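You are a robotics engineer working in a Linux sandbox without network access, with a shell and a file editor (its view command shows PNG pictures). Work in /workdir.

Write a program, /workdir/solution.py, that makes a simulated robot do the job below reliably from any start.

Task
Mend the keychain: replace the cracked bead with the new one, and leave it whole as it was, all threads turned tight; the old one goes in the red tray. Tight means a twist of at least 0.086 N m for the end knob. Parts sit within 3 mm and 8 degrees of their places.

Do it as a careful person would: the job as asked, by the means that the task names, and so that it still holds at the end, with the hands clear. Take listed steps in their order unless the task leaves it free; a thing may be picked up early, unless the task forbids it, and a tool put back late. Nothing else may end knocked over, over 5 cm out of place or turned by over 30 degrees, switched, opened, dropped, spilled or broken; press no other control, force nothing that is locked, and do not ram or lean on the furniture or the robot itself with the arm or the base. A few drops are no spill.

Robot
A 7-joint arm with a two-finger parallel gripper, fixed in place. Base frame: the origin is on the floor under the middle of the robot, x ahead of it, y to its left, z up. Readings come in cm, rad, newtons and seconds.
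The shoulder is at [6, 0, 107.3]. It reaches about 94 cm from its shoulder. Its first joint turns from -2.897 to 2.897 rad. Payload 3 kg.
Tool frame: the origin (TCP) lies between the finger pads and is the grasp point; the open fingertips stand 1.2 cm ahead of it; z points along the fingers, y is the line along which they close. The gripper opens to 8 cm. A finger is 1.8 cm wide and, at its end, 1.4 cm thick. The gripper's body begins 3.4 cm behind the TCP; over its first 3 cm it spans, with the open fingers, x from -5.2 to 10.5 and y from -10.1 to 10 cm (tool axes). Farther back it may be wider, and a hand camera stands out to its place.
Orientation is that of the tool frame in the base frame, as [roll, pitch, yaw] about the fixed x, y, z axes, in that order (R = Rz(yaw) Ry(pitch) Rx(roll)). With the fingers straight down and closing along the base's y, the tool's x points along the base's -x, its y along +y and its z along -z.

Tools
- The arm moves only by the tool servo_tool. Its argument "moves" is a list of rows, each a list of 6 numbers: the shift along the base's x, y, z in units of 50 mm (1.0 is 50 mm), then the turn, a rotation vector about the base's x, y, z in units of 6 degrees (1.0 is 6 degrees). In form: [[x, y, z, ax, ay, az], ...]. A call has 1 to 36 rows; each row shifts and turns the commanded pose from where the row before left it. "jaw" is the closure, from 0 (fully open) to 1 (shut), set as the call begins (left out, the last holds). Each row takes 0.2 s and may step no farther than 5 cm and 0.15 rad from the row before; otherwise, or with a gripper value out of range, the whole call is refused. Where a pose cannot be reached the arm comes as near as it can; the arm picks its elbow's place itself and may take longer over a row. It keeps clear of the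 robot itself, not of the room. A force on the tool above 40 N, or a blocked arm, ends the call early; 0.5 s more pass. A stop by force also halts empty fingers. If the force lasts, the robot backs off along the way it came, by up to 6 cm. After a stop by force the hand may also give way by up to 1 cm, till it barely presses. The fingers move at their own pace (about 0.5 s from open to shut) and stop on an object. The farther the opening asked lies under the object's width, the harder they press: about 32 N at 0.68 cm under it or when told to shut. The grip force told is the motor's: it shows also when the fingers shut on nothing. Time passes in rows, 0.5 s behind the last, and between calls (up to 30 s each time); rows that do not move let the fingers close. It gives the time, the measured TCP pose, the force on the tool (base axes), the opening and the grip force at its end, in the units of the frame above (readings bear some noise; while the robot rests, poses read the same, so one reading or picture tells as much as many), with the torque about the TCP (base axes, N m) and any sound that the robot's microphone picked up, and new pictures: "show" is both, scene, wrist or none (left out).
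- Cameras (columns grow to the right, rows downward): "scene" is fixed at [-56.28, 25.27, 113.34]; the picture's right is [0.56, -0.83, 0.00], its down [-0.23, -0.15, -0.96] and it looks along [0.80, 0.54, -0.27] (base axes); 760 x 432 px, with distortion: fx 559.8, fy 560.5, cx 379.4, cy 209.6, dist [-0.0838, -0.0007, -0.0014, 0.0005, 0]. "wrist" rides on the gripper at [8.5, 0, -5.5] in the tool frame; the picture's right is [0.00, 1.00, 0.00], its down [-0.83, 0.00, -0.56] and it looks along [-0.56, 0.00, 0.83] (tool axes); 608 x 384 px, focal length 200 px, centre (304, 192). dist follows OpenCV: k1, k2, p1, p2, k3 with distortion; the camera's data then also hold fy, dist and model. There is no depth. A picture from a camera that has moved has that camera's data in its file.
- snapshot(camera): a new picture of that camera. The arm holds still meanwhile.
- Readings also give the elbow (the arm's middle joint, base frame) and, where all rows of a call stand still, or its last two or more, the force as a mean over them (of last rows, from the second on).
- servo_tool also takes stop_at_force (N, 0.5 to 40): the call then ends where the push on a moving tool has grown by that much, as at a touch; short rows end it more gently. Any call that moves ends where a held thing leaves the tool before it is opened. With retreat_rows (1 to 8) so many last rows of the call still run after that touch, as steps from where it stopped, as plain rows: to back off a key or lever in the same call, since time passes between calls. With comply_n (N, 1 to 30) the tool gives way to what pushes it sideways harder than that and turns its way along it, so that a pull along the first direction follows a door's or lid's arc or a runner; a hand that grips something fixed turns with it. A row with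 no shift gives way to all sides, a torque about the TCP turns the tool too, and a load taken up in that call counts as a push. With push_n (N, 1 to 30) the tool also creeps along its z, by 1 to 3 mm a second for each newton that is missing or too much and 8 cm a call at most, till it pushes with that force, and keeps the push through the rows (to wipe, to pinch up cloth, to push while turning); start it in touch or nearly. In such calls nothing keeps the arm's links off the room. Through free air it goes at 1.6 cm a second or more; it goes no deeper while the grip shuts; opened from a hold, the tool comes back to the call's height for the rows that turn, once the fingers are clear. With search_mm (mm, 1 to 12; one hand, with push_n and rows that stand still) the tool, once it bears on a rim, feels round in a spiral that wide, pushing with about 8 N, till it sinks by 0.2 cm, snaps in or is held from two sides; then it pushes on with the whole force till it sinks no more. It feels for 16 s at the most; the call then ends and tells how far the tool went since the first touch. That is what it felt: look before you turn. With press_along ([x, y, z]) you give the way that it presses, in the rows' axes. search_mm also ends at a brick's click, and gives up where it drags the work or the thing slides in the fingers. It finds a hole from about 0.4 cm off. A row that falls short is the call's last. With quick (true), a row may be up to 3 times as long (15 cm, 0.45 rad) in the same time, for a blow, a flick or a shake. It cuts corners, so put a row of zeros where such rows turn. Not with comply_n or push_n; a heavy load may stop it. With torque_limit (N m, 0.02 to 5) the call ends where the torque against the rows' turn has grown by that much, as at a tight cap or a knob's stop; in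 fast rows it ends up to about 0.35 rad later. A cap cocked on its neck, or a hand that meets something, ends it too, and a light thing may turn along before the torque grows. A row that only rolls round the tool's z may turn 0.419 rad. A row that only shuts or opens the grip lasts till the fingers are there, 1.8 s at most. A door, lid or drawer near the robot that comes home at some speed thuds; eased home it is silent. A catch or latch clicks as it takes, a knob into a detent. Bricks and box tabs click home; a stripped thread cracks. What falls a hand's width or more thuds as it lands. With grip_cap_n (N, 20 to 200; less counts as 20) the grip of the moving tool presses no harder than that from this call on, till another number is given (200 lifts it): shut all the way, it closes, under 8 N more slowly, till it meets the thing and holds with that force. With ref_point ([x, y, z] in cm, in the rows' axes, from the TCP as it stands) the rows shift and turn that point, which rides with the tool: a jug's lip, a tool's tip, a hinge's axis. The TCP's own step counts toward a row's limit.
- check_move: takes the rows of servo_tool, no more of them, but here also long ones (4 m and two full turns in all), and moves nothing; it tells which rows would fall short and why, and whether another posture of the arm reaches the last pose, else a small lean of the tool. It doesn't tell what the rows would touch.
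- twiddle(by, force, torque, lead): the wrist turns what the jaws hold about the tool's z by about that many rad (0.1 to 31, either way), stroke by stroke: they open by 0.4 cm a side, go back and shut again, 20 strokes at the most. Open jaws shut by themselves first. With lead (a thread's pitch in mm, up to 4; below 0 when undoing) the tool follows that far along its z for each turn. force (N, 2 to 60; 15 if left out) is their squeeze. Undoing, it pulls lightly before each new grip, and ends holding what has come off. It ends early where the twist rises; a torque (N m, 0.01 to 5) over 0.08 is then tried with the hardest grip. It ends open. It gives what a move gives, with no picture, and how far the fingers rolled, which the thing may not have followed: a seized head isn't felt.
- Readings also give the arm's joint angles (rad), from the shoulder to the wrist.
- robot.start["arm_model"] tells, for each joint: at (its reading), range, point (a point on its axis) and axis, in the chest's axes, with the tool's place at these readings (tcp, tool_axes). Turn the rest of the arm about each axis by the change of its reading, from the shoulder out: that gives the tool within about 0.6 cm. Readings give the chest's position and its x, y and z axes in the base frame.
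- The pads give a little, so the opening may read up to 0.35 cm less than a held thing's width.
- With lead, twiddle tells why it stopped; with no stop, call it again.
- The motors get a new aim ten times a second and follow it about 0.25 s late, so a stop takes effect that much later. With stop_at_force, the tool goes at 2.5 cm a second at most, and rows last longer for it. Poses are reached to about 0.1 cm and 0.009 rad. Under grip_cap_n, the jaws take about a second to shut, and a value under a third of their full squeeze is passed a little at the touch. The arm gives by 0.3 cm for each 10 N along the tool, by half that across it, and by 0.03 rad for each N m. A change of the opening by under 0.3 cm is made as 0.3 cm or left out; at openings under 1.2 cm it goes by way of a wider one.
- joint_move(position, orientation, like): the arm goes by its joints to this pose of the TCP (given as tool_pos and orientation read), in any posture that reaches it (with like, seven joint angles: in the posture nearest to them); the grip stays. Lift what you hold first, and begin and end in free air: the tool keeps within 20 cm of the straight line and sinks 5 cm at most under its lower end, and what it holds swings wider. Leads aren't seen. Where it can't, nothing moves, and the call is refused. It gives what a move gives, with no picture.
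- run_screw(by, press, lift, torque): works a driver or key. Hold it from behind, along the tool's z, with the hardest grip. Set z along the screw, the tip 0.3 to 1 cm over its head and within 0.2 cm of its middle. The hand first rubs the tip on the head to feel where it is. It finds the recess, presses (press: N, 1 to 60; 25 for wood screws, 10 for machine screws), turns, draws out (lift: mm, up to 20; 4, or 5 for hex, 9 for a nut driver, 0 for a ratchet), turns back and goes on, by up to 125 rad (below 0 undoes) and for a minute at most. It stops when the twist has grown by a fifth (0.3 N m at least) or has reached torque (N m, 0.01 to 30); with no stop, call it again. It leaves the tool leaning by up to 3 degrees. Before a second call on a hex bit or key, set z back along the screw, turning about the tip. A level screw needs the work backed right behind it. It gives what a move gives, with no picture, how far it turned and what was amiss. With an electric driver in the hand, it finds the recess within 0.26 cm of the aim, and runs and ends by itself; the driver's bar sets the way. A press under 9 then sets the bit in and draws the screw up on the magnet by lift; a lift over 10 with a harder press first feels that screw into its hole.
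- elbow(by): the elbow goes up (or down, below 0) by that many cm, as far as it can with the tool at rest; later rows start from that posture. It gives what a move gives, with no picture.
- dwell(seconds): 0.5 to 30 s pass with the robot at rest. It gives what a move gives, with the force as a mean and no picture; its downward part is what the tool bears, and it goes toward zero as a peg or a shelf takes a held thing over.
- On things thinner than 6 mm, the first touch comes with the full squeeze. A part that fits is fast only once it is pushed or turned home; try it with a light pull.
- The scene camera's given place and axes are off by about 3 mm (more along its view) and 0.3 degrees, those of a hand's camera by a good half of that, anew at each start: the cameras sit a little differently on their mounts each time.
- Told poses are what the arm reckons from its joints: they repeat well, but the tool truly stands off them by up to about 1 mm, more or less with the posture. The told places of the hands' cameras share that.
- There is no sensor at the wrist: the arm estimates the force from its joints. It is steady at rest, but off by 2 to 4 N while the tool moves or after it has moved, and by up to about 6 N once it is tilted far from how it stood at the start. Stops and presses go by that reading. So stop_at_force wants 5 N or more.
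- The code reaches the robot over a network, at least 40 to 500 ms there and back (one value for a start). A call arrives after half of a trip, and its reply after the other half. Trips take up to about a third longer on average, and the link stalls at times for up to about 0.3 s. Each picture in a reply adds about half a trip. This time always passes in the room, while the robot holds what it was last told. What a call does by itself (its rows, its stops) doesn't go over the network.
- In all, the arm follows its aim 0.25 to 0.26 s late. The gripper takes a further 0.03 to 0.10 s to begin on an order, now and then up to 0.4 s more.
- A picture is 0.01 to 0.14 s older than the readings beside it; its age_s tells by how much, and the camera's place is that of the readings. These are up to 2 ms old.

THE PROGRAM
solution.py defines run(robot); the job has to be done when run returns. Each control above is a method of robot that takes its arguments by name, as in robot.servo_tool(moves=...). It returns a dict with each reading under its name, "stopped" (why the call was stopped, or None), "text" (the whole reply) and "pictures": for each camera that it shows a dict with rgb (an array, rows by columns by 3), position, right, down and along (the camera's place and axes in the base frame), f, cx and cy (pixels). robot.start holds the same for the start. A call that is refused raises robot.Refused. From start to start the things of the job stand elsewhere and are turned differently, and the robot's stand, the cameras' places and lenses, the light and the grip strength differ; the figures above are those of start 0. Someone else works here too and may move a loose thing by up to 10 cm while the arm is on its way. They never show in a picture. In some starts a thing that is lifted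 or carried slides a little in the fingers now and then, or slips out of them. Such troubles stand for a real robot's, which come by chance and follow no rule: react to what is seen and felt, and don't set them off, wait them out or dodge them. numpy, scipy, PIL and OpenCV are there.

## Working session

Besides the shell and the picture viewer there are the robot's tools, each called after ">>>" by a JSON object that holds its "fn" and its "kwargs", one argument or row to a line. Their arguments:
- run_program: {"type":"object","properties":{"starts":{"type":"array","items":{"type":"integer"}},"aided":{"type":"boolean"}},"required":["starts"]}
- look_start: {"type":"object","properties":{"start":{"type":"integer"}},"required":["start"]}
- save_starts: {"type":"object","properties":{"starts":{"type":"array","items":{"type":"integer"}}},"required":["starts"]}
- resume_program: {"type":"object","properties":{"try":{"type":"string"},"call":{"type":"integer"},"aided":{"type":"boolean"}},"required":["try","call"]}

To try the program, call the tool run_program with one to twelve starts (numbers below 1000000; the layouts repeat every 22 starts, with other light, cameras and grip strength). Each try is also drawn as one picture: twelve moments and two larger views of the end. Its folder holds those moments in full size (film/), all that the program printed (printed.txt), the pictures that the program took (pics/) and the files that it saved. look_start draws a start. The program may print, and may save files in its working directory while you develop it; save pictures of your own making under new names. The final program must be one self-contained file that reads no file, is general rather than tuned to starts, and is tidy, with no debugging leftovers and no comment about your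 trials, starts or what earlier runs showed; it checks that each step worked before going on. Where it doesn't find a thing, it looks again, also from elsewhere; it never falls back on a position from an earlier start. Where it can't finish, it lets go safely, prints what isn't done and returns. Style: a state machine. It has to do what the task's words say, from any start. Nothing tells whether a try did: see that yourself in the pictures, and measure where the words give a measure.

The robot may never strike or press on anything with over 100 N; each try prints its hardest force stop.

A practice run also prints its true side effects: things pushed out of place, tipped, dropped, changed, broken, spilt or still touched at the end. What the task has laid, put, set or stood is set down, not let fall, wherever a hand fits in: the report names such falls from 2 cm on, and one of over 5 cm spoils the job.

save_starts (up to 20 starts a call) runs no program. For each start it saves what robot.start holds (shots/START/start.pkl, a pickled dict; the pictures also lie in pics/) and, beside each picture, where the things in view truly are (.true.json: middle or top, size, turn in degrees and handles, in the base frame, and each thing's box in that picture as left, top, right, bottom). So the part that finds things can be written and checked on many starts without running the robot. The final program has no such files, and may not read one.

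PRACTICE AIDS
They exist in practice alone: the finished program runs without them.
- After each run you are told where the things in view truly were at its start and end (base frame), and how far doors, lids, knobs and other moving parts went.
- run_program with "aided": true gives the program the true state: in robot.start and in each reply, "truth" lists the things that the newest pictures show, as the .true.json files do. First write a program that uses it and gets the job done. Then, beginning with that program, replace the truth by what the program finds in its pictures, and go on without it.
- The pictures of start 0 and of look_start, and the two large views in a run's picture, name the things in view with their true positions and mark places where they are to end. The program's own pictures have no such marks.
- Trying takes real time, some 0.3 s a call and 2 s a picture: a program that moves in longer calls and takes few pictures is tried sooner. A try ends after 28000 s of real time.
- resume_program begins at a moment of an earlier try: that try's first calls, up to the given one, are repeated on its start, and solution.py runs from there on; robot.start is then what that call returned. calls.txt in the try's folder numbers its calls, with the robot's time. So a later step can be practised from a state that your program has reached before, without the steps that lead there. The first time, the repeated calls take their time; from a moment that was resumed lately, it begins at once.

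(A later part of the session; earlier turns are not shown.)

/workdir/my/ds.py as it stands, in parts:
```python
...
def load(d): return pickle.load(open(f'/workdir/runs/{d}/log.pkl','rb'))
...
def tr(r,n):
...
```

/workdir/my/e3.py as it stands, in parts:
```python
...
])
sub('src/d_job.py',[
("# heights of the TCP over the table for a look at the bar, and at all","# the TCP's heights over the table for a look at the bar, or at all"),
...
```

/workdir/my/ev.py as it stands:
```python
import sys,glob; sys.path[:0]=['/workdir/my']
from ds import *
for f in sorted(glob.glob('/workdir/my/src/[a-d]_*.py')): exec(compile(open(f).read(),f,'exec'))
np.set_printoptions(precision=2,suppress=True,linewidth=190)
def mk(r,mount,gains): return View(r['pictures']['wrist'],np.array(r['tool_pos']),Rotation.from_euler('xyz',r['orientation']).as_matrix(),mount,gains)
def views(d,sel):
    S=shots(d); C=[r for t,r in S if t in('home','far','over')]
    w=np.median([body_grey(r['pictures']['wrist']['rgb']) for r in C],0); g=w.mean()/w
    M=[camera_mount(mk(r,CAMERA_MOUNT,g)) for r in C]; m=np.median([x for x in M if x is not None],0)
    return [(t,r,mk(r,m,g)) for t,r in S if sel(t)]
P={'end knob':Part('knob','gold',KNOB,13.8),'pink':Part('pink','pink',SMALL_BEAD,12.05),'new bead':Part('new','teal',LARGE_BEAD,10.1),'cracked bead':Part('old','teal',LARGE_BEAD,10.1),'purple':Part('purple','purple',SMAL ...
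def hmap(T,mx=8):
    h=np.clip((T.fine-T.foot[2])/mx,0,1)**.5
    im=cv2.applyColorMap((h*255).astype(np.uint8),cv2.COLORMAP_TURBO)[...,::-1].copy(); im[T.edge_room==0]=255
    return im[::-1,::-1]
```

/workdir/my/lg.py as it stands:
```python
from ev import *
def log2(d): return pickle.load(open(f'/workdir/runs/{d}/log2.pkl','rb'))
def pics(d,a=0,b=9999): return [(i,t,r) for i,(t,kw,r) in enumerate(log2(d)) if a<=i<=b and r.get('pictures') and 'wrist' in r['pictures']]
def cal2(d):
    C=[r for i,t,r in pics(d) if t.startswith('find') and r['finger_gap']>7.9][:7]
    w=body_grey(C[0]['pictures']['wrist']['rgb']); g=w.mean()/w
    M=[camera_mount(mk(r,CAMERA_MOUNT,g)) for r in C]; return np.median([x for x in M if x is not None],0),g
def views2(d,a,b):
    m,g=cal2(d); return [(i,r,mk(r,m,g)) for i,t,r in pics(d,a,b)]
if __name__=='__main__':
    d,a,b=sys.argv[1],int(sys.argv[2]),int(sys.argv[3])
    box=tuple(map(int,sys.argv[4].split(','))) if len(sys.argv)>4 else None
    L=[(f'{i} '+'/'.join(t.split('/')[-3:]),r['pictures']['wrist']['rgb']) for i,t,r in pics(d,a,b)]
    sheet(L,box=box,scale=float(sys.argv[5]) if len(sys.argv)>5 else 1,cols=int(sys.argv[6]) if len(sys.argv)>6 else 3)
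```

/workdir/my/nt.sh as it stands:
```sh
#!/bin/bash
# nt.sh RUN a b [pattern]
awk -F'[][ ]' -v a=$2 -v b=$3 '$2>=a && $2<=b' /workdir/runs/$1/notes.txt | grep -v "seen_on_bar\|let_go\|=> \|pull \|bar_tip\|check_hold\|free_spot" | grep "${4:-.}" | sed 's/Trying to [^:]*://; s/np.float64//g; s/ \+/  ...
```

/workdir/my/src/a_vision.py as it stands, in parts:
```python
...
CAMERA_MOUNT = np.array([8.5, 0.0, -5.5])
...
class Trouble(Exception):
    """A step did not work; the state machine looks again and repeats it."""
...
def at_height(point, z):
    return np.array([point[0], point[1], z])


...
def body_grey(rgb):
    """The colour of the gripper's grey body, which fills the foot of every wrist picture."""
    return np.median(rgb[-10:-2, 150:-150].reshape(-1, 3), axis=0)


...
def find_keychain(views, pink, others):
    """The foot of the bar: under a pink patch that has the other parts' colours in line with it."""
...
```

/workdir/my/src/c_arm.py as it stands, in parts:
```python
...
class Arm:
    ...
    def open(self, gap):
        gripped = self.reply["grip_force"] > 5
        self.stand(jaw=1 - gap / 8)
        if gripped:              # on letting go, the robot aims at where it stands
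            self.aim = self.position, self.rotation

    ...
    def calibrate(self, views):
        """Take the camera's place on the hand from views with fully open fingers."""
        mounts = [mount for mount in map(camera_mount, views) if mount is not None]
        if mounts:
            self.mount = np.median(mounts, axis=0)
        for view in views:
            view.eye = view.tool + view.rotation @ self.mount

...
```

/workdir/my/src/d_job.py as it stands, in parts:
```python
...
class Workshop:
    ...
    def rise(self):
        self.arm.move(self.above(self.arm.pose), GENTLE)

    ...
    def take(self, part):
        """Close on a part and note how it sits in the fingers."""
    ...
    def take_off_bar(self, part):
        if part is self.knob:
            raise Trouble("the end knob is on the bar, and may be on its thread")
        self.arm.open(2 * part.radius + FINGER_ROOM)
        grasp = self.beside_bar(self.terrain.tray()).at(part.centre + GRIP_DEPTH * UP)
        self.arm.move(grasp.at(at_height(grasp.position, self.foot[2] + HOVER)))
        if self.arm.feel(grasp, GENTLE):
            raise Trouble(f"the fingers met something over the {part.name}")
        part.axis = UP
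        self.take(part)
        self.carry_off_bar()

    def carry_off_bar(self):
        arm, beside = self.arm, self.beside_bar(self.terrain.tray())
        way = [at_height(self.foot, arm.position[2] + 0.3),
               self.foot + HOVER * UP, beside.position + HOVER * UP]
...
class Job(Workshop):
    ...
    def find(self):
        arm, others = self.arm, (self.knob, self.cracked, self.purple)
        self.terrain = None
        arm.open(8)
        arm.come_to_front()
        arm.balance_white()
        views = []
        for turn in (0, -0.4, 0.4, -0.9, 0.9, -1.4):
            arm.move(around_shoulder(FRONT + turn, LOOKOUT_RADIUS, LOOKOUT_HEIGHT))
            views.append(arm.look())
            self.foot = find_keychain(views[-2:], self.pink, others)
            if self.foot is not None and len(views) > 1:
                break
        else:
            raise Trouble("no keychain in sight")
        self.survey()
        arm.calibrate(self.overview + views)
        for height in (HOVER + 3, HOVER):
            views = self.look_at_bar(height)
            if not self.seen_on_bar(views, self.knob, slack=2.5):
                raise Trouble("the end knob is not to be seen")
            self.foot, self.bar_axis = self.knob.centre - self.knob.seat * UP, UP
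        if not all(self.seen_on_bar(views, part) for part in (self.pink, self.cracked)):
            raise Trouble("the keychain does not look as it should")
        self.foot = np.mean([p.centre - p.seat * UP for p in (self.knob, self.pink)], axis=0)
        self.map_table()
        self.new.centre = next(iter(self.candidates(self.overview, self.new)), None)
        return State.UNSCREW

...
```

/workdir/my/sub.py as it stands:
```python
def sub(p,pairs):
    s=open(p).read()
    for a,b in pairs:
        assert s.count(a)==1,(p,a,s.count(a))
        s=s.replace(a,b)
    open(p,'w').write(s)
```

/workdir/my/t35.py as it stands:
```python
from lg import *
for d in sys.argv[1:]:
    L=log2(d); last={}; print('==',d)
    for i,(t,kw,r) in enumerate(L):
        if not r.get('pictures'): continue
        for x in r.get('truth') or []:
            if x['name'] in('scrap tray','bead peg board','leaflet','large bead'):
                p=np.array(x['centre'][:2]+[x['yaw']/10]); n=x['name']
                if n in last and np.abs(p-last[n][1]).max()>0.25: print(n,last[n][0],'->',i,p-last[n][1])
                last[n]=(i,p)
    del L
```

>>> {"fn": "run_program", "kwargs": {
  "starts": [66,67,68,69,70,71,72,73,74,75,76],
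  "aided": true
}}

```text
start 66: the program ran to its end; ended at 804 s after 394 calls; force stops 0; side effects: none; picture: runs/038_start66/film.png
truly, at the start (base frame, cm): small bead middle [2.0, 71.5, 79.5], turned 0.0 degrees; small bead middle [2.0, 71.5, 81.2], turned 0.0 degrees; spacer bead middle [2.0, 71.5, 82.5], turned 0.0 degrees; new bead middle [-9.0, 63.6, 75.7], turned 23.0 degrees; small bead middle [2.0, 71.5, 86.0], turned 0.0 degrees; end knob middle [2.0, 71.5, 87.8], turned 0.0 degrees; cracked bead middle [2.0, 71.5, 84.1], turned 0.0 degrees; red tray top [21.0, 70.5, 74.4], turned 0.0 degrees
truly, at the end (base frame, cm): small bead middle [2.0, 71.5, 79.5], turned -2.0 degrees; small bead middle [2.0, 71.5, 81.2], turned -2.0 degrees; spacer bead middle [2.0, 71.5, 82.5], turned -2.0 degrees; new bead middle [2.0, 71.5, 84.1], turned 14.0 degrees; small bead middle [2.0, 71.5, 86.0], turned -11.0 degrees; end knob middle [2.0, 71.5, 87.8], turned -19.0 degrees; cracked bead middle [20.8, 70.7, 75.5], turned 7.0 degrees; red tray top [21.0, 70.5, 74.4], turned 0.0 degrees; keychain bar middle [2.0, 71.5, 81.3], turned -4.0 degrees; large bead middle [-11.1, 68.5, 75.7], turned 23.0 degrees; bead peg board middle [-17.5, 62.8, 74.7], turned 23.0 degrees; scrap tray middle [21.0, 70.5, 74.9], turned 0.0 degrees
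1 troubles; The keychain is mended.

start 67: the program ran to its end; ended at 712 s after 343 calls; force stops 0; side effects: none; picture: runs/038_start67/film.png
truly, at the start (base frame, cm): small bead middle [2.0, 66.5, 79.5], turned 0.0 degrees; small bead middle [2.0, 66.5, 81.2], turned 0.0 degrees; spacer bead middle [2.0, 66.5, 82.5], turned 0.0 degrees; new bead middle [-11.9, 63.2, 75.7], turned 33.0 degrees; small bead middle [2.0, 66.5, 86.0], turned 0.0 degrees; end knob middle [2.0, 66.5, 87.8], turned 0.0 degrees; cracked bead middle [2.0, 66.5, 84.1], turned 0.0 degrees; red tray top [21.0, 65.5, 74.4], turned 0.0 degrees; keychain bar middle [2.0, 66.5, 81.3], turned 0.0 degrees; scrap tray middle [21.0, 65.5, 74.9], turned 0.0 degrees
truly, at the end (base frame, cm): small bead middle [2.0, 66.5, 79.5], turned -3.0 degrees; small bead middle [2.0, 66.5, 81.2], turned -4.0 degrees; spacer bead middle [2.0, 66.5, 82.5], turned -4.0 degrees; new bead middle [2.0, 66.6, 84.1], turned 22.0 degrees; small bead middle [2.0, 66.5, 86.0], turned -11.0 degrees; end knob middle [2.0, 66.5, 87.8], turned -25.0 degrees; cracked bead middle [20.9, 65.7, 75.5], turned 6.0 degrees; red tray top [21.0, 65.5, 74.4], turned 0.0 degrees; keychain bar middle [2.0, 66.5, 81.3], turned -3.0 degrees; large bead middle [-14.8, 67.8, 75.7], turned 33.0 degrees; scrap tray middle [21.0, 65.5, 74.9], turned 0.0 degrees; bead peg board middle [-20.1, 61.1, 74.7], turned 33.0 degrees
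0 troubles; The keychain is mended.

start 68: the program ran to its end; ended at 779 s after 380 calls; force stops 0; side effects: none; picture: runs/038_start68/film.png
truly, at the start (base frame, cm): small bead middle [2.0, 66.5, 79.5], turned 0.0 degrees; small bead middle [2.0, 66.5, 81.2], turned 0.0 degrees; spacer bead middle [2.0, 66.5, 82.5], turned 0.0 degrees; new bead middle [-8.7, 62.5, 75.7], turned 13.0 degrees; small bead middle [2.0, 66.5, 86.0], turned 0.0 degrees; end knob middle [2.0, 66.5, 87.8], turned 0.0 degrees; cracked bead middle [2.0, 66.5, 84.1], turned 0.0 degrees; red tray top [21.0, 65.5, 74.4], turned 0.0 degrees; bead peg board middle [-17.2, 63.2, 74.7], turned 13.0 degrees; keychain bar middle [2.0, 66.5, 81.3], turned 0.0 degrees; large bead middle [-9.9, 67.7, 75.7], turned 13.0 degrees
truly, at the end (base frame, cm): small bead middle [2.1, 66.5, 79.5], turned -4.0 degrees; small bead middle [2.1, 66.5, 81.2], turned -4.0 degrees; spacer bead middle [2.1, 66.5, 82.5], turned -4.0 degrees; new bead middle [2.1, 66.5, 84.1], turned 4.0 degrees; small bead middle [2.1, 66.6, 86.0], turned 4.0 degrees; end knob middle [2.0, 66.5, 87.8], turned -26.0 degrees; cracked bead middle [20.9, 65.5, 75.5], turned 28.0 degrees; red tray top [21.0, 65.5, 74.4], turned 0.0 degrees; keychain bar middle [2.0, 66.5, 81.3], turned -4.0 degrees; large bead middle [-9.9, 67.7, 75.7], turned 13.0 degrees; scrap tray middle [21.0, 65.5, 74.9], turned 0.0 degrees; bead peg board middle [-17.2, 63.2, 74.7], turned 13.0 degrees; leaflet middle [6.0, 87.1, 87.3], turned -11.0 degrees
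1 troubles; The keychain is mended.

start 69: the program ran to its end; ended at 808 s after 393 calls; force stops 0; side effects: none; picture: runs/038_start69/film.png
truly, at the start (base frame, cm): small bead middle [12.0, 66.5, 79.5], turned 0.0 degrees; small bead middle [12.0, 66.5, 81.2], turned 0.0 degrees; spacer bead middle [12.0, 66.5, 82.5], turned 0.0 degrees; new bead middle [1.1, 63.6, 75.7], turned 16.0 degrees; small bead middle [12.0, 66.5, 86.0], turned 0.0 degrees; end knob middle [12.0, 66.5, 87.8], turned 0.0 degrees; cracked bead middle [12.0, 66.5, 84.1], turned 0.0 degrees; red tray top [31.0, 65.5, 74.4], turned 0.0 degrees; keychain bar middle [12.0, 66.5, 81.3], turned 0.0 degrees; scrap tray middle [31.0, 65.5, 74.9], turned 0.0 degrees
truly, at the end (base frame, cm): small bead middle [12.0, 66.5, 79.5], turned -3.0 degrees; small bead middle [12.0, 66.5, 81.2], turned -3.0 degrees; spacer bead middle [12.0, 66.5, 82.5], turned -3.0 degrees; new bead middle [12.0, 66.5, 84.1], turned 8.0 degrees; small bead middle [12.0, 66.5, 86.0], turned -19.0 degrees; end knob middle [12.0, 66.5, 87.8], turned -75.0 degrees; cracked bead middle [31.0, 65.7, 75.5], turned 6.0 degrees; red tray top [31.0, 65.5, 74.4], turned 0.0 degrees; keychain bar middle [12.0, 66.5, 81.3], turned -3.0 degrees; large bead middle [-0.4, 68.6, 75.7], turned 16.0 degrees; bead peg board middle [-7.5, 63.8, 74.7], turned 16.0 degrees; scrap tray middle [31.0, 65.5, 74.9], turned 0.0 degrees
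1 troubles; The keychain is mended.

start 70: the program ran to its end; ended at 824 s after 344 calls; force stops 0; side effects: none; picture: runs/038_start70/film.png
truly, at the start (base frame, cm): small bead middle [2.0, 71.5, 79.5], turned 0.0 degrees; small bead middle [2.0, 71.5, 81.2], turned 0.0 degrees; spacer bead middle [2.0, 71.5, 82.5], turned 0.0 degrees; new bead middle [-8.7, 59.8, 75.7], turned -6.0 degrees; small bead middle [2.0, 71.5, 86.0], turned 0.0 degrees; end knob middle [2.0, 71.5, 87.8], turned 0.0 degrees; cracked bead middle [2.0, 71.5, 84.1], turned 0.0 degrees; red tray top [21.0, 70.5, 74.4], turned 0.0 degrees; bead peg board middle [-16.5, 63.3, 74.7], turned -6.0 degrees; large bead middle [-8.1, 65.1, 75.7], turned -6.0 degrees; keychain bar middle [2.0, 71.5, 81.3], turned 0.0 degrees
truly, at the end (base frame, cm): small bead middle [2.0, 71.5, 79.5], turned -4.0 degrees; small bead middle [2.0, 71.5, 81.2], turned -4.0 degrees; spacer bead middle [2.0, 71.5, 82.5], turned -4.0 degrees; new bead middle [2.1, 71.5, 84.1], turned -16.0 degrees; small bead middle [2.0, 71.5, 86.0], turned -13.0 degrees; end knob middle [2.0, 71.5, 87.8], turned -27.0 degrees; cracked bead middle [21.0, 70.6, 75.5], turned 7.0 degrees; red tray top [21.0, 70.5, 74.4], turned 0.0 degrees; keychain bar middle [2.0, 71.5, 81.3], turned -4.0 degrees; large bead middle [-8.1, 65.1, 75.7], turned -6.0 degrees; bead peg board middle [-16.5, 63.3, 74.7], turned -6.0 degrees; scrap tray middle [21.0, 70.5, 74.9], turned 0.0 degrees
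0 troubles; The keychain is mended.

start 71: the program ran to its end; ended at 723 s after 362 calls; force stops 0; side effects: none; picture: runs/038_start71/film.png
truly, at the start (base frame, cm): small bead middle [2.0, 66.5, 79.5], turned 0.0 degrees; small bead middle [2.0, 66.5, 81.2], turned 0.0 degrees; spacer bead middle [2.0, 66.5, 82.5], turned 0.0 degrees; new bead middle [-10.6, 59.6, 75.7], turned -4.0 degrees; small bead middle [2.0, 66.5, 86.0], turned 0.0 degrees; end knob middle [2.0, 66.5, 87.8], turned 0.0 degrees; cracked bead middle [2.0, 66.5, 84.1], turned 0.0 degrees; red tray top [21.0, 65.5, 74.4], turned 0.0 degrees; large bead middle [-10.3, 65.0, 75.7], turned -4.0 degrees; bead peg board middle [-18.5, 62.8, 74.7], turned -4.0 degrees; keychain bar middle [2.0, 66.5, 81.3], turned 0.0 degrees
truly, at the end (base frame, cm): small bead middle [2.1, 66.6, 79.5], turned -2.0 degrees; small bead middle [2.1, 66.6, 81.2], turned -2.0 degrees; spacer bead middle [2.1, 66.6, 82.5], turned -2.0 degrees; new bead middle [2.1, 66.5, 84.1], turned -8.0 degrees; small bead middle [2.1, 66.5, 86.0], turned 0.0 degrees; end knob middle [2.1, 66.5, 87.8], turned -19.0 degrees; cracked bead middle [21.1, 65.5, 75.5], turned 5.0 degrees; red tray top [21.0, 65.5, 74.4], turned 0.0 degrees; keychain bar middle [2.1, 66.5, 81.3], turned -4.0 degrees; large bead middle [-10.3, 65.0, 75.7], turned -4.0 degrees; scrap tray middle [21.0, 65.5, 74.9], turned 0.0 degrees; bead peg board middle [-18.5, 62.8, 74.7], turned -4.0 degrees
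1 troubles; The keychain is mended.

start 72: the program ran to its end; ended at 718 s after 342 calls; force stops 0; side effects: none; picture: runs/038_start72/film.png
truly, at the start (base frame, cm): small bead middle [48.4, 52.7, 79.5], turned -45.0 degrees; small bead middle [48.4, 52.7, 81.2], turned -45.0 degrees; spacer bead middle [48.4, 52.7, 82.5], turned -45.0 degrees; new bead middle [36.2, 43.2, 75.7], turned -43.0 degrees; small bead middle [48.4, 52.7, 86.0], turned -45.0 degrees; end knob middle [48.4, 52.7, 87.8], turned -45.0 degrees; cracked bead middle [48.4, 52.7, 84.1], turned -45.0 degrees; red tray top [61.2, 38.5, 74.4], turned -45.0 degrees
truly, at the end (base frame, cm): small bead middle [48.4, 52.7, 79.5], turned -48.0 degrees; small bead middle [48.4, 52.7, 81.2], turned -48.0 degrees; spacer bead middle [48.4, 52.7, 82.5], turned -48.0 degrees; new bead middle [48.4, 52.7, 84.1], turned -46.0 degrees; small bead middle [48.4, 52.7, 86.0], turned -67.0 degrees; end knob middle [48.4, 52.7, 87.8], turned -177.0 degrees; cracked bead middle [61.2, 38.6, 75.5], turned -38.0 degrees; red tray top [61.2, 38.5, 74.4], turned -45.0 degrees; large bead middle [39.9, 47.1, 75.7], turned -43.0 degrees; keychain bar middle [48.4, 52.7, 81.3], turned -49.0 degrees; bead peg board middle [32.2, 50.7, 74.7], turned -43.0 degrees; scrap tray middle [61.2, 38.5, 74.9], turned -45.0 degrees
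0 troubles; The keychain is mended.

start 73: the program ran to its end; ended at 776 s after 345 calls; force stops 0; side effects: none; picture: runs/038_start73/film.png
truly, at the start (base frame, cm): small bead middle [2.0, 71.5, 79.5], turned 0.0 degrees; small bead middle [2.0, 71.5, 81.2], turned 0.0 degrees; spacer bead middle [2.0, 71.5, 82.5], turned 0.0 degrees; new bead middle [-13.2, 77.1, 75.7], turned 3.0 degrees; small bead middle [2.0, 71.5, 86.0], turned 0.0 degrees; end knob middle [2.0, 71.5, 87.8], turned 0.0 degrees; cracked bead middle [2.0, 71.5, 84.1], turned 0.0 degrees; red tray top [21.0, 70.5, 74.4], turned 0.0 degrees
truly, at the end (base frame, cm): small bead middle [2.0, 71.5, 79.5], turned -2.0 degrees; small bead middle [2.0, 71.5, 81.2], turned -2.0 degrees; spacer bead middle [2.0, 71.5, 82.5], turned -2.0 degrees; new bead middle [2.0, 71.6, 84.1], turned -49.0 degrees; small bead middle [2.0, 71.6, 86.0], turned -19.0 degrees; end knob middle [2.0, 71.5, 87.8], turned 6.0 degrees; cracked bead middle [21.4, 70.4, 75.5], turned 7.0 degrees; red tray top [21.0, 70.5, 74.4], turned 0.0 degrees; keychain bar middle [2.0, 71.5, 81.3], turned -4.0 degrees; scrap tray middle [21.0, 70.5, 74.9], turned 0.0 degrees; large bead middle [-13.5, 82.5, 75.7], turned 3.0 degrees; leaflet middle [14.3, 92.2, 87.3], turned -12.0 degrees
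0 troubles; The keychain is mended.

start 74: the program ran to its end; ended at 810 s after 352 calls; force stops 0; side effects: none; picture: runs/038_start74/film.png
truly, at the start (base frame, cm): small bead middle [12.0, 76.5, 79.5], turned 0.0 degrees; small bead middle [12.0, 76.5, 81.2], turned 0.0 degrees; spacer bead middle [12.0, 76.5, 82.5], turned 0.0 degrees; new bead middle [-4.1, 68.9, 75.7], turned 18.0 degrees; small bead middle [12.0, 76.5, 86.0], turned 0.0 degrees; end knob middle [12.0, 76.5, 87.8], turned 0.0 degrees; cracked bead middle [12.0, 76.5, 84.1], turned 0.0 degrees; red tray top [31.0, 75.5, 74.4], turned 0.0 degrees
truly, at the end (base frame, cm): small bead middle [12.0, 76.5, 79.5], turned -4.0 degrees; small bead middle [12.0, 76.5, 81.2], turned -4.0 degrees; spacer bead middle [12.0, 76.5, 82.5], turned -4.0 degrees; new bead middle [11.9, 76.5, 84.1], turned 6.0 degrees; small bead middle [12.0, 76.5, 86.0], turned 4.0 degrees; end knob middle [12.0, 76.5, 87.8], turned -29.0 degrees; cracked bead middle [31.2, 75.6, 75.5], turned 30.0 degrees; red tray top [31.0, 75.5, 74.4], turned 0.0 degrees; keychain bar middle [12.0, 76.5, 81.3], turned -4.0 degrees; large bead middle [-5.8, 74.0, 75.7], turned 18.0 degrees; bead peg board middle [-12.7, 69.0, 74.7], turned 18.0 degrees; scrap tray middle [31.0, 75.5, 74.9], turned 0.0 degrees
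0 troubles; The keychain is mended.

start 75: the program ran to its end; ended at 829 s after 422 calls; force stops 0; side effects: none; picture: runs/038_start75/film.png
truly, at the start (base frame, cm): small bead middle [12.0, 71.5, 79.5], turned 0.0 degrees; small bead middle [12.0, 71.5, 81.2], turned 0.0 degrees; spacer bead middle [12.0, 71.5, 82.5], turned 0.0 degrees; new bead middle [-3.9, 58.4, 75.7], turned -4.0 degrees; small bead middle [12.0, 71.5, 86.0], turned 0.0 degrees; end knob middle [12.0, 71.5, 87.8], turned 0.0 degrees; cracked bead middle [12.0, 71.5, 84.1], turned 0.0 degrees; red tray top [31.0, 70.5, 74.4], turned 0.0 degrees
truly, at the end (base frame, cm): small bead middle [12.0, 71.5, 79.5], turned -4.0 degrees; small bead middle [12.0, 71.5, 81.2], turned -4.0 degrees; spacer bead middle [12.0, 71.5, 82.5], turned -4.0 degrees; new bead middle [12.0, 71.5, 84.1], turned -18.0 degrees; small bead middle [12.0, 71.5, 86.0], turned 21.0 degrees; end knob middle [12.0, 71.5, 87.8], turned -24.0 degrees; cracked bead middle [31.1, 70.5, 75.5], turned 6.0 degrees; red tray top [31.0, 70.5, 74.4], turned 0.0 degrees; keychain bar middle [12.0, 71.5, 81.3], turned -4.0 degrees; large bead middle [-3.1, 62.0, 75.7], turned -8.0 degrees; bead peg board middle [-11.5, 60.4, 74.7], turned -8.0 degrees; scrap tray middle [31.0, 70.5, 74.9], turned 0.0 degrees
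3 troubles; The keychain is mended.

start 76: the program ran to its end; ended at 791 s after 351 calls; force stops 0; side effects: none; picture: runs/038_start76/film.png
truly, at the start (base frame, cm): small bead middle [17.0, 71.5, 79.5], turned 0.0 degrees; small bead middle [17.0, 71.5, 81.2], turned 0.0 degrees; spacer bead middle [17.0, 71.5, 82.5], turned 0.0 degrees; new bead middle [1.8, 63.8, 75.7], turned -29.0 degrees; small bead middle [17.0, 71.5, 86.0], turned 0.0 degrees; end knob middle [17.0, 71.5, 87.8], turned 0.0 degrees; cracked bead middle [17.0, 71.5, 84.1], turned 0.0 degrees; red tray top [36.0, 70.5, 74.4], turned 0.0 degrees
truly, at the end (base frame, cm): small bead middle [17.0, 71.5, 79.5], turned -4.0 degrees; small bead middle [17.0, 71.5, 81.2], turned -4.0 degrees; spacer bead middle [17.0, 71.5, 82.5], turned -4.0 degrees; new bead middle [17.1, 71.5, 84.1], turned -41.0 degrees; small bead middle [17.0, 71.5, 86.0], turned 4.0 degrees; end knob middle [17.0, 71.5, 87.8], turned -3.0 degrees; cracked bead middle [36.2, 70.5, 75.5], turned 8.0 degrees; red tray top [36.0, 70.5, 74.4], turned 0.0 degrees; keychain bar middle [17.0, 71.5, 81.3], turned -4.0 degrees; large bead middle [4.4, 68.6, 75.7], turned -29.0 degrees; bead peg board middle [-4.0, 70.1, 74.7], turned -29.0 degrees; scrap tray middle [36.0, 70.5, 74.9], turned 0.0 degrees
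0 troubles; The keychain is mended.
```

```bash
cd /workdir/runs; for r in 038_start*; do echo "== $r $(grep -m1 -o 'tray \[.*' $r/notes.txt)"; grep ">>\|  !\|before twist" $r/notes.txt | grep -v "mended" | cut -c1-170; done; cat 038_start75/printed.txt | tail -5
```

```text
== 038_start66 tray [11.  9.]
[294 506]   ! screw_on/offers/offers/travel stopped in row 9: the held thing left the tool; the commanded pose is  [] 
[294 506] >> Trying to start the end knob on its thread: stopped in row 9: the held thing left the tool; the commanded pose is now the measured one
[366 753]   ! tighten the twist at the wrist rose to the torque asked for [] 8.901
[368 765]   ! tighten the twist at the wrist rose to the torque asked for [] 0.052
[371 769] before twist [-13.0, -2.0]
== 038_start67 tray [11.   8.5]
[315 661]   ! tighten the twist at the wrist rose to the torque asked for [] 8.692
[317 674]   ! tighten the twist at the wrist rose to the torque asked for [] 0.14
[320 678] before twist [-12.0, 0.0]
== 038_start68 tray [ 9.64 11.05]
[35 61] >> Trying to find the keychain: the end knob is not to be seen
[352 726]   ! tighten the twist at the wrist rose to the torque asked for [] 8.954
[354 738]   ! tighten the twist at the wrist rose to the torque asked for [] 0.035
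[357 743] before twist [-21.0, -1.0]
== 038_start69 tray [10.82  8.83]
[275 473]   ! screw_on/fetch_upright/pick_up/rise/move stopped in row 5: the held thing left the tool; the commanded pose is  [] 
[275 473] >> Trying to start the end knob on its thread: stopped in row 5: the held thing left the tool; the commanded pose is now the measured one
[365 755]   ! tighten the twist at the wrist rose to the torque asked for [] 8.762
[367 769]   ! tighten the twist at the wrist rose to the torque asked for [] 0.349
[370 774] before twist [-70.0, -3.0]
== 038_start70 tray [ 8.7  11.26]
[316 762]   ! tighten the twist at the wrist rose to the torque asked for [] 8.954
[318 775]   ! tighten the twist at the wrist rose to the torque asked for [] 0.035
[321 781] before twist [-22.0, -1.0]
== 038_start71 tray [10.48  9.91]
[168 262]   ! scrap/travel stopped in row 5: the held thing left the tool; the commanded pose is  [] 
[168 262] >> Trying to put the cracked bead in the red tray: stopped in row 5: the held thing left the tool; the commanded pose is now the measured one
[334 674]   ! tighten the twist at the wrist rose to the torque asked for [] 8.535
[336 686]   ! tighten the twist at the wrist rose to the torque asked for [] 0.035
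[339 690] before twist [-5.0, 0.0]
== 038_start72 tray [ 8.81 11.34]
[315 668]   ! tighten the twist at the wrist rose to the torque asked for [] 8.779
[317 680]   ! tighten the twist at the wrist rose to the torque asked for [] 0.209
[320 684] before twist [-168.0, -47.0]
== 038_start73 tray [11.   8.5]
[317 718]   ! tighten the twist at the wrist rose to the torque asked for [] 8.587
[319 732]   ! tighten the twist at the wrist rose to the torque asked for [] 0.349
[322 737] before twist [9.0, -1.0]
== 038_start74 tray [11.04  8.86]
[324 750]   ! tighten the twist at the wrist rose to the torque asked for [] 8.535
[326 763]   ! tighten the twist at the wrist rose to the torque asked for [] 0.209
[329 768] before twist [-12.0, -2.0]
== 038_start75 tray [ 8.5 10.5]
[197 313]   ! thread_new/thread/fetch_upright/pick_up/rise/move stopped in row 4: the held thing left the tool; the commanded pose is  [] 
[197 313] >> Trying to thread the new bead: stopped in row 4: the held thing left the tool; the commanded pose is now the measured one
[223 357]   ! thread_new/thread/fetch_upright/pick_up/rise/move stopped in row 4: the held thing left the tool; the commanded pose is  [] 
[223 357] >> Trying to thread the new bead: stopped in row 4: the held thing left the tool; the commanded pose is now the measured one
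[248 402] >> Trying to thread the new bead: the new bead had to be rolled out of a tight place first
[394 779]   ! tighten the twist at the wrist rose to the torque asked for [] 8.831
[396 791]   ! tighten the twist at the wrist rose to the torque asked for [] 0.035
[399 795] before twist [-18.0, -2.0]
== 038_start76 tray [10.85  8.63]
[323 734]   ! tighten the twist at the wrist rose to the torque asked for [] 8.587
[325 746]   ! tighten the twist at the wrist rose to the torque asked for [] 0.209
[328 751] before twist [2.0, -2.0]
3 troubles; The keychain is mended.
```

```bash
cd /workdir/my; sed -n 1,14p ../runs/038_start68/notes.txt | cut -c1-160; ./nt.sh 038_start75 180 290 . 150; python t35.py 038_start75 | tail -8; python lg.py 038_start68 1 36 124,0,484,300 0.8 5
```

```text
[29 51] survey () tray [ 9.64 11.05]
[35 61] seen_on_bar end knob no
[35 61] >> Trying to find the keychain: the end knob is not to be seen
[55 92] survey () tray [11.6   9.36]
[62 104] seen_on_bar end knob [ 0.54 -0.81 15.19] err [0.   0.01 0.02] tilt 0 yaw 0.0
[68 112] seen_on_bar end knob [-0.    0.01 13.8 ] err [0.   0.02 0.02] tilt 0 yaw 0.0
[68 112] seen_on_bar pink bead [-0.01 -0.   12.02] err [-0.01  0.02  0.04] tilt 0 yaw 0.0
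[68 112] seen_on_bar cracked bead [-0.04 -0.02 10.21] err [-0.03 -0.01  0.13] tilt 0 yaw 0.0
[68 112] find => UNSCREW
[74 121] seen_on_bar end knob [ 0.01  0.01 13.81] err [0.   0.03 0.02] tilt 0 yaw 0.0
[82 135] pull [np.float64(0.37762898222592867), np.float64(0.3526264410261746), np.float64(0.3728016263116274)]
[91 149] pull [np.float64(0.33373577686927547), np.float64(0.2695301457110304), np.float64(0.2609419981609733)]
[100 162] pull [np.float64(0.39073416877734246), np.float64(0.37437358885897254), np.float64(0.38767615922641596)]
[109 176] pull [np.float64(0.35482532332000005), np.float64(0.3250912938234478), np.float64(0.32483703707406164)]
[191 304] new bead at [-3.65 58.25 75.54] -> [-3.88 58.37 75.71] tilt 0 | err [ 0.02 -0.03 0.01] tilt 0 yaw -4.0
[191 304] BG [0. 0. 0.4] turn -1.70 pitch 0.00 gap 3.9 room 12.1
[196 311] take new bead [ 0.06 -0. 0.43] [ 0. 0. -1.] gap 2.42
[197 313] ! thread_new/thread/fetch_upright/pick_up/rise/move stopped in row 4: the held thing left the tool; the commanded pose is [] 
[197 313] >> stopped in row 4: the held thing left the tool; the commanded pose is now the measured one
[217 348] new bead at [-3.94 58.49 79.17] -> [-3.9 58.45 75.73] tilt 0 | err [ 0. -0.05 0.03] tilt 0 yaw 0.0
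[217 348] BG [0. 0. 0.4] turn -1.25 pitch 0.00 gap 3.9 room 13.9
[222 355] take new bead [-0.01 0. 0.46] [ 0. -0. -1.] gap 2.44
[223 357] ! thread_new/thread/fetch_upright/pick_up/rise/move stopped in row 4: the held thing left the tool; the commanded pose is [] 
[223 357] >> stopped in row 4: the held thing left the tool; the commanded pose is now the measured one
[243 392] new bead at [-3.93 58.34 79.23] -> [-3.88 58.43 75.71] tilt 0 | err [0.02 0.03 0.01] tilt 0 yaw -5.0
[243 392] BG [0. 0. 0.4] turn -0.80 pitch 0.00 gap 3.9 room 13.8
[248 402] roll_free [-0. -1. 0.]((0.03359502419810824), (-0.004000000702469165))
[248 402] >> the new bead had to be rolled out of a tight place first
[274 440] survey (False,) tray [10.73 8.65]
[283 460] new bead at [-3.77 56.75 74.94] -> [-3.88 56.61 75.72] tilt 0 | err [0.02 0.01 0.02] tilt 0 yaw -5.0
[283 460] BG [0. 0. 0.4] turn -1.70 pitch 0.00 gap 3.9 room 12.6
[289 475] take new bead [0.13 0. 0.39] [-0. 0. -1.] gap 2.44
== 038_start75
large bead 243 -> 254 [ 0.4 -1.7 -0.4]
bead peg board 243 -> 254 [ 0.2 -1.2 -0.4]
```

View /workdir/my/z.png

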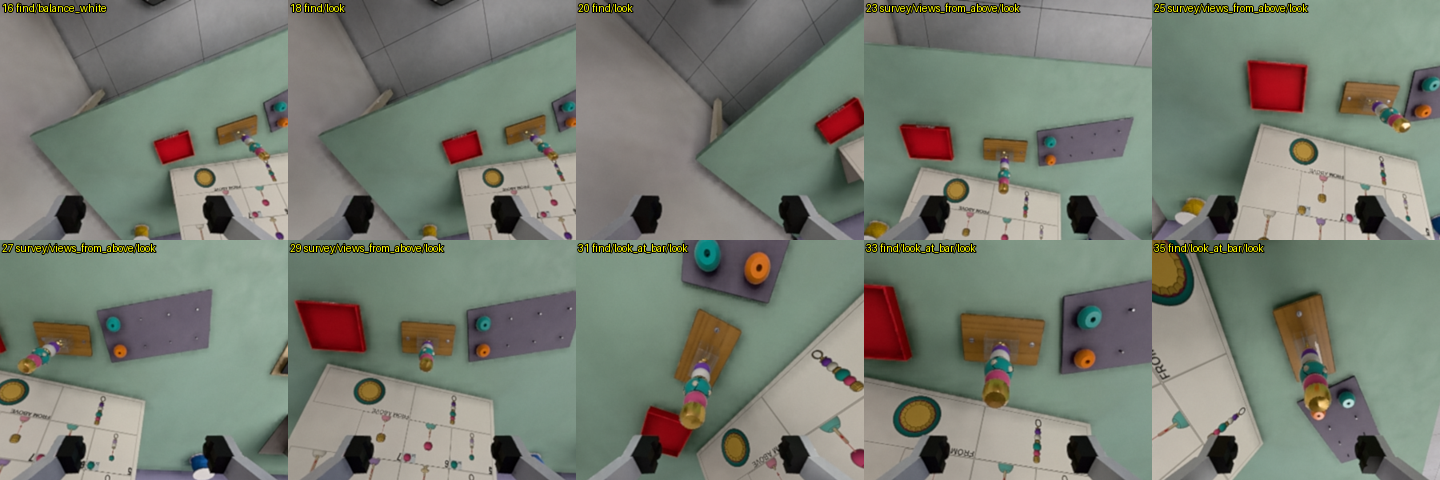

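```bash
cd /workdir/my; cat > t44.py <<'E'
from lg import *
import time
d=sys.argv[1]; L=log2(d)[:60]
PIC=[(i,t,r) for i,(t,kw,r) in enumerate(L) if r.get('pictures') and 'wrist' in r['pictures'] and t.startswith('find')]
pickle.dump([(i,t,{k:r[k] for k in('pictures','tool_pos','orientation','truth','finger_gap') if k in r}) for i,t,r in PIC[:10]],open(f'/tmp/find_{d}.pkl','wb'))
E
for r in 66 67 68 69 70 71 72 73 74 75 76; do python t44.py 038_start$r; done
cat > t45.py <<'E'
from ev import *
import time
for f in sorted(glob.glob('/tmp/find_*.pkl')):
    PIC=pickle.load(open(f,'rb')); w=body_grey(PIC[0][2]['pictures']['wrist']['rgb']); g=w.mean()/w
    foot=at_height([tr(r,'end knob') for i,t,r in PIC if tr(r,'end knob')][0]['centre'],74)
    A=[mk(r,CAMERA_MOUNT,g) for i,t,r in PIC if t=='find/look']; B=[mk(r,CAMERA_MOUNT,g) for i,t,r in PIC if 'views_from' in t][:4]
    o=(P['end knob'],P['cracked bead'],P['purple'])
    a=find_keychain(A[-2:],P['pink'],o); t0=time.time(); b=find_keychain(B,P['pink'],o); t0=time.time()-t0
    print(f[10:-4],len(A),a-foot,None if b is None else b-foot,'%.1f s'%t0)
E
python t45.py
```

```text
038_start66 2 [-0.7   0.81 -0.44] [-0.38  0.12 -0.49] 0.1 s
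038_start67 2 [ 0.8  -1.38  1.13] [-0.03  0.14 -0.98] 0.1 s
038_start68 2 [-1.07  2.02 -2.8 ] [-0.08  0.15 -1.18] 0.1 s
038_start69 2 [-0.1  -0.49  0.45] [-0.1  -0.06 -0.43] 0.1 s
038_start70 2 [-0.2  -0.02 -0.8 ] [ 0.01 -0.26 -0.76] 0.1 s
038_start71 2 [-1.05  2.15 -2.78] [ 0.25  0.05 -0.64] 0.1 s
038_start72 2 [ 0.15  0.15 -1.28] [-0.26 -0.36 -0.75] 0.1 s
038_start73 2 [ 1.   -2.25  1.55] [ 0.05 -0.32 -0.56] 0.1 s
038_start74 2 [-0.11  0.5  -0.38] [-0.07  0.24 -0.77] 0.1 s
038_start75 2 [ 0.1  -0.49  0.22] [-0.2  -0.31 -0.5 ] 0.1 s
038_start76 2 [-0.23  0.17 -0.66] [-0.18 -0.06 -0.88] 0.1 s
```

```bash
cd /workdir/my; python - <<'E'
from sub import sub
sub('src/d_job.py',[
('''        arm.calibrate(self.overview + views)
        for height''','''        arm.calibrate(self.overview + views)
        self.foot = find_keychain(self.overview, self.pink, others)
        if self.foot is None:
            raise Trouble("what looked like the keychain is not to be seen from above")
        for height'''),
('''        self.take(part)
        self.rise()
        self.failed_grasps.pop()
''','''        self.take(part)
        if not self.hold.sure:   # a doubtful grasp is good only once the part has come up with it
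            self.rise()
        self.failed_grasps.pop()
        self.rise()
'''),
])
E
./build.sh dev
```

```text
1618 ../solution.py
```

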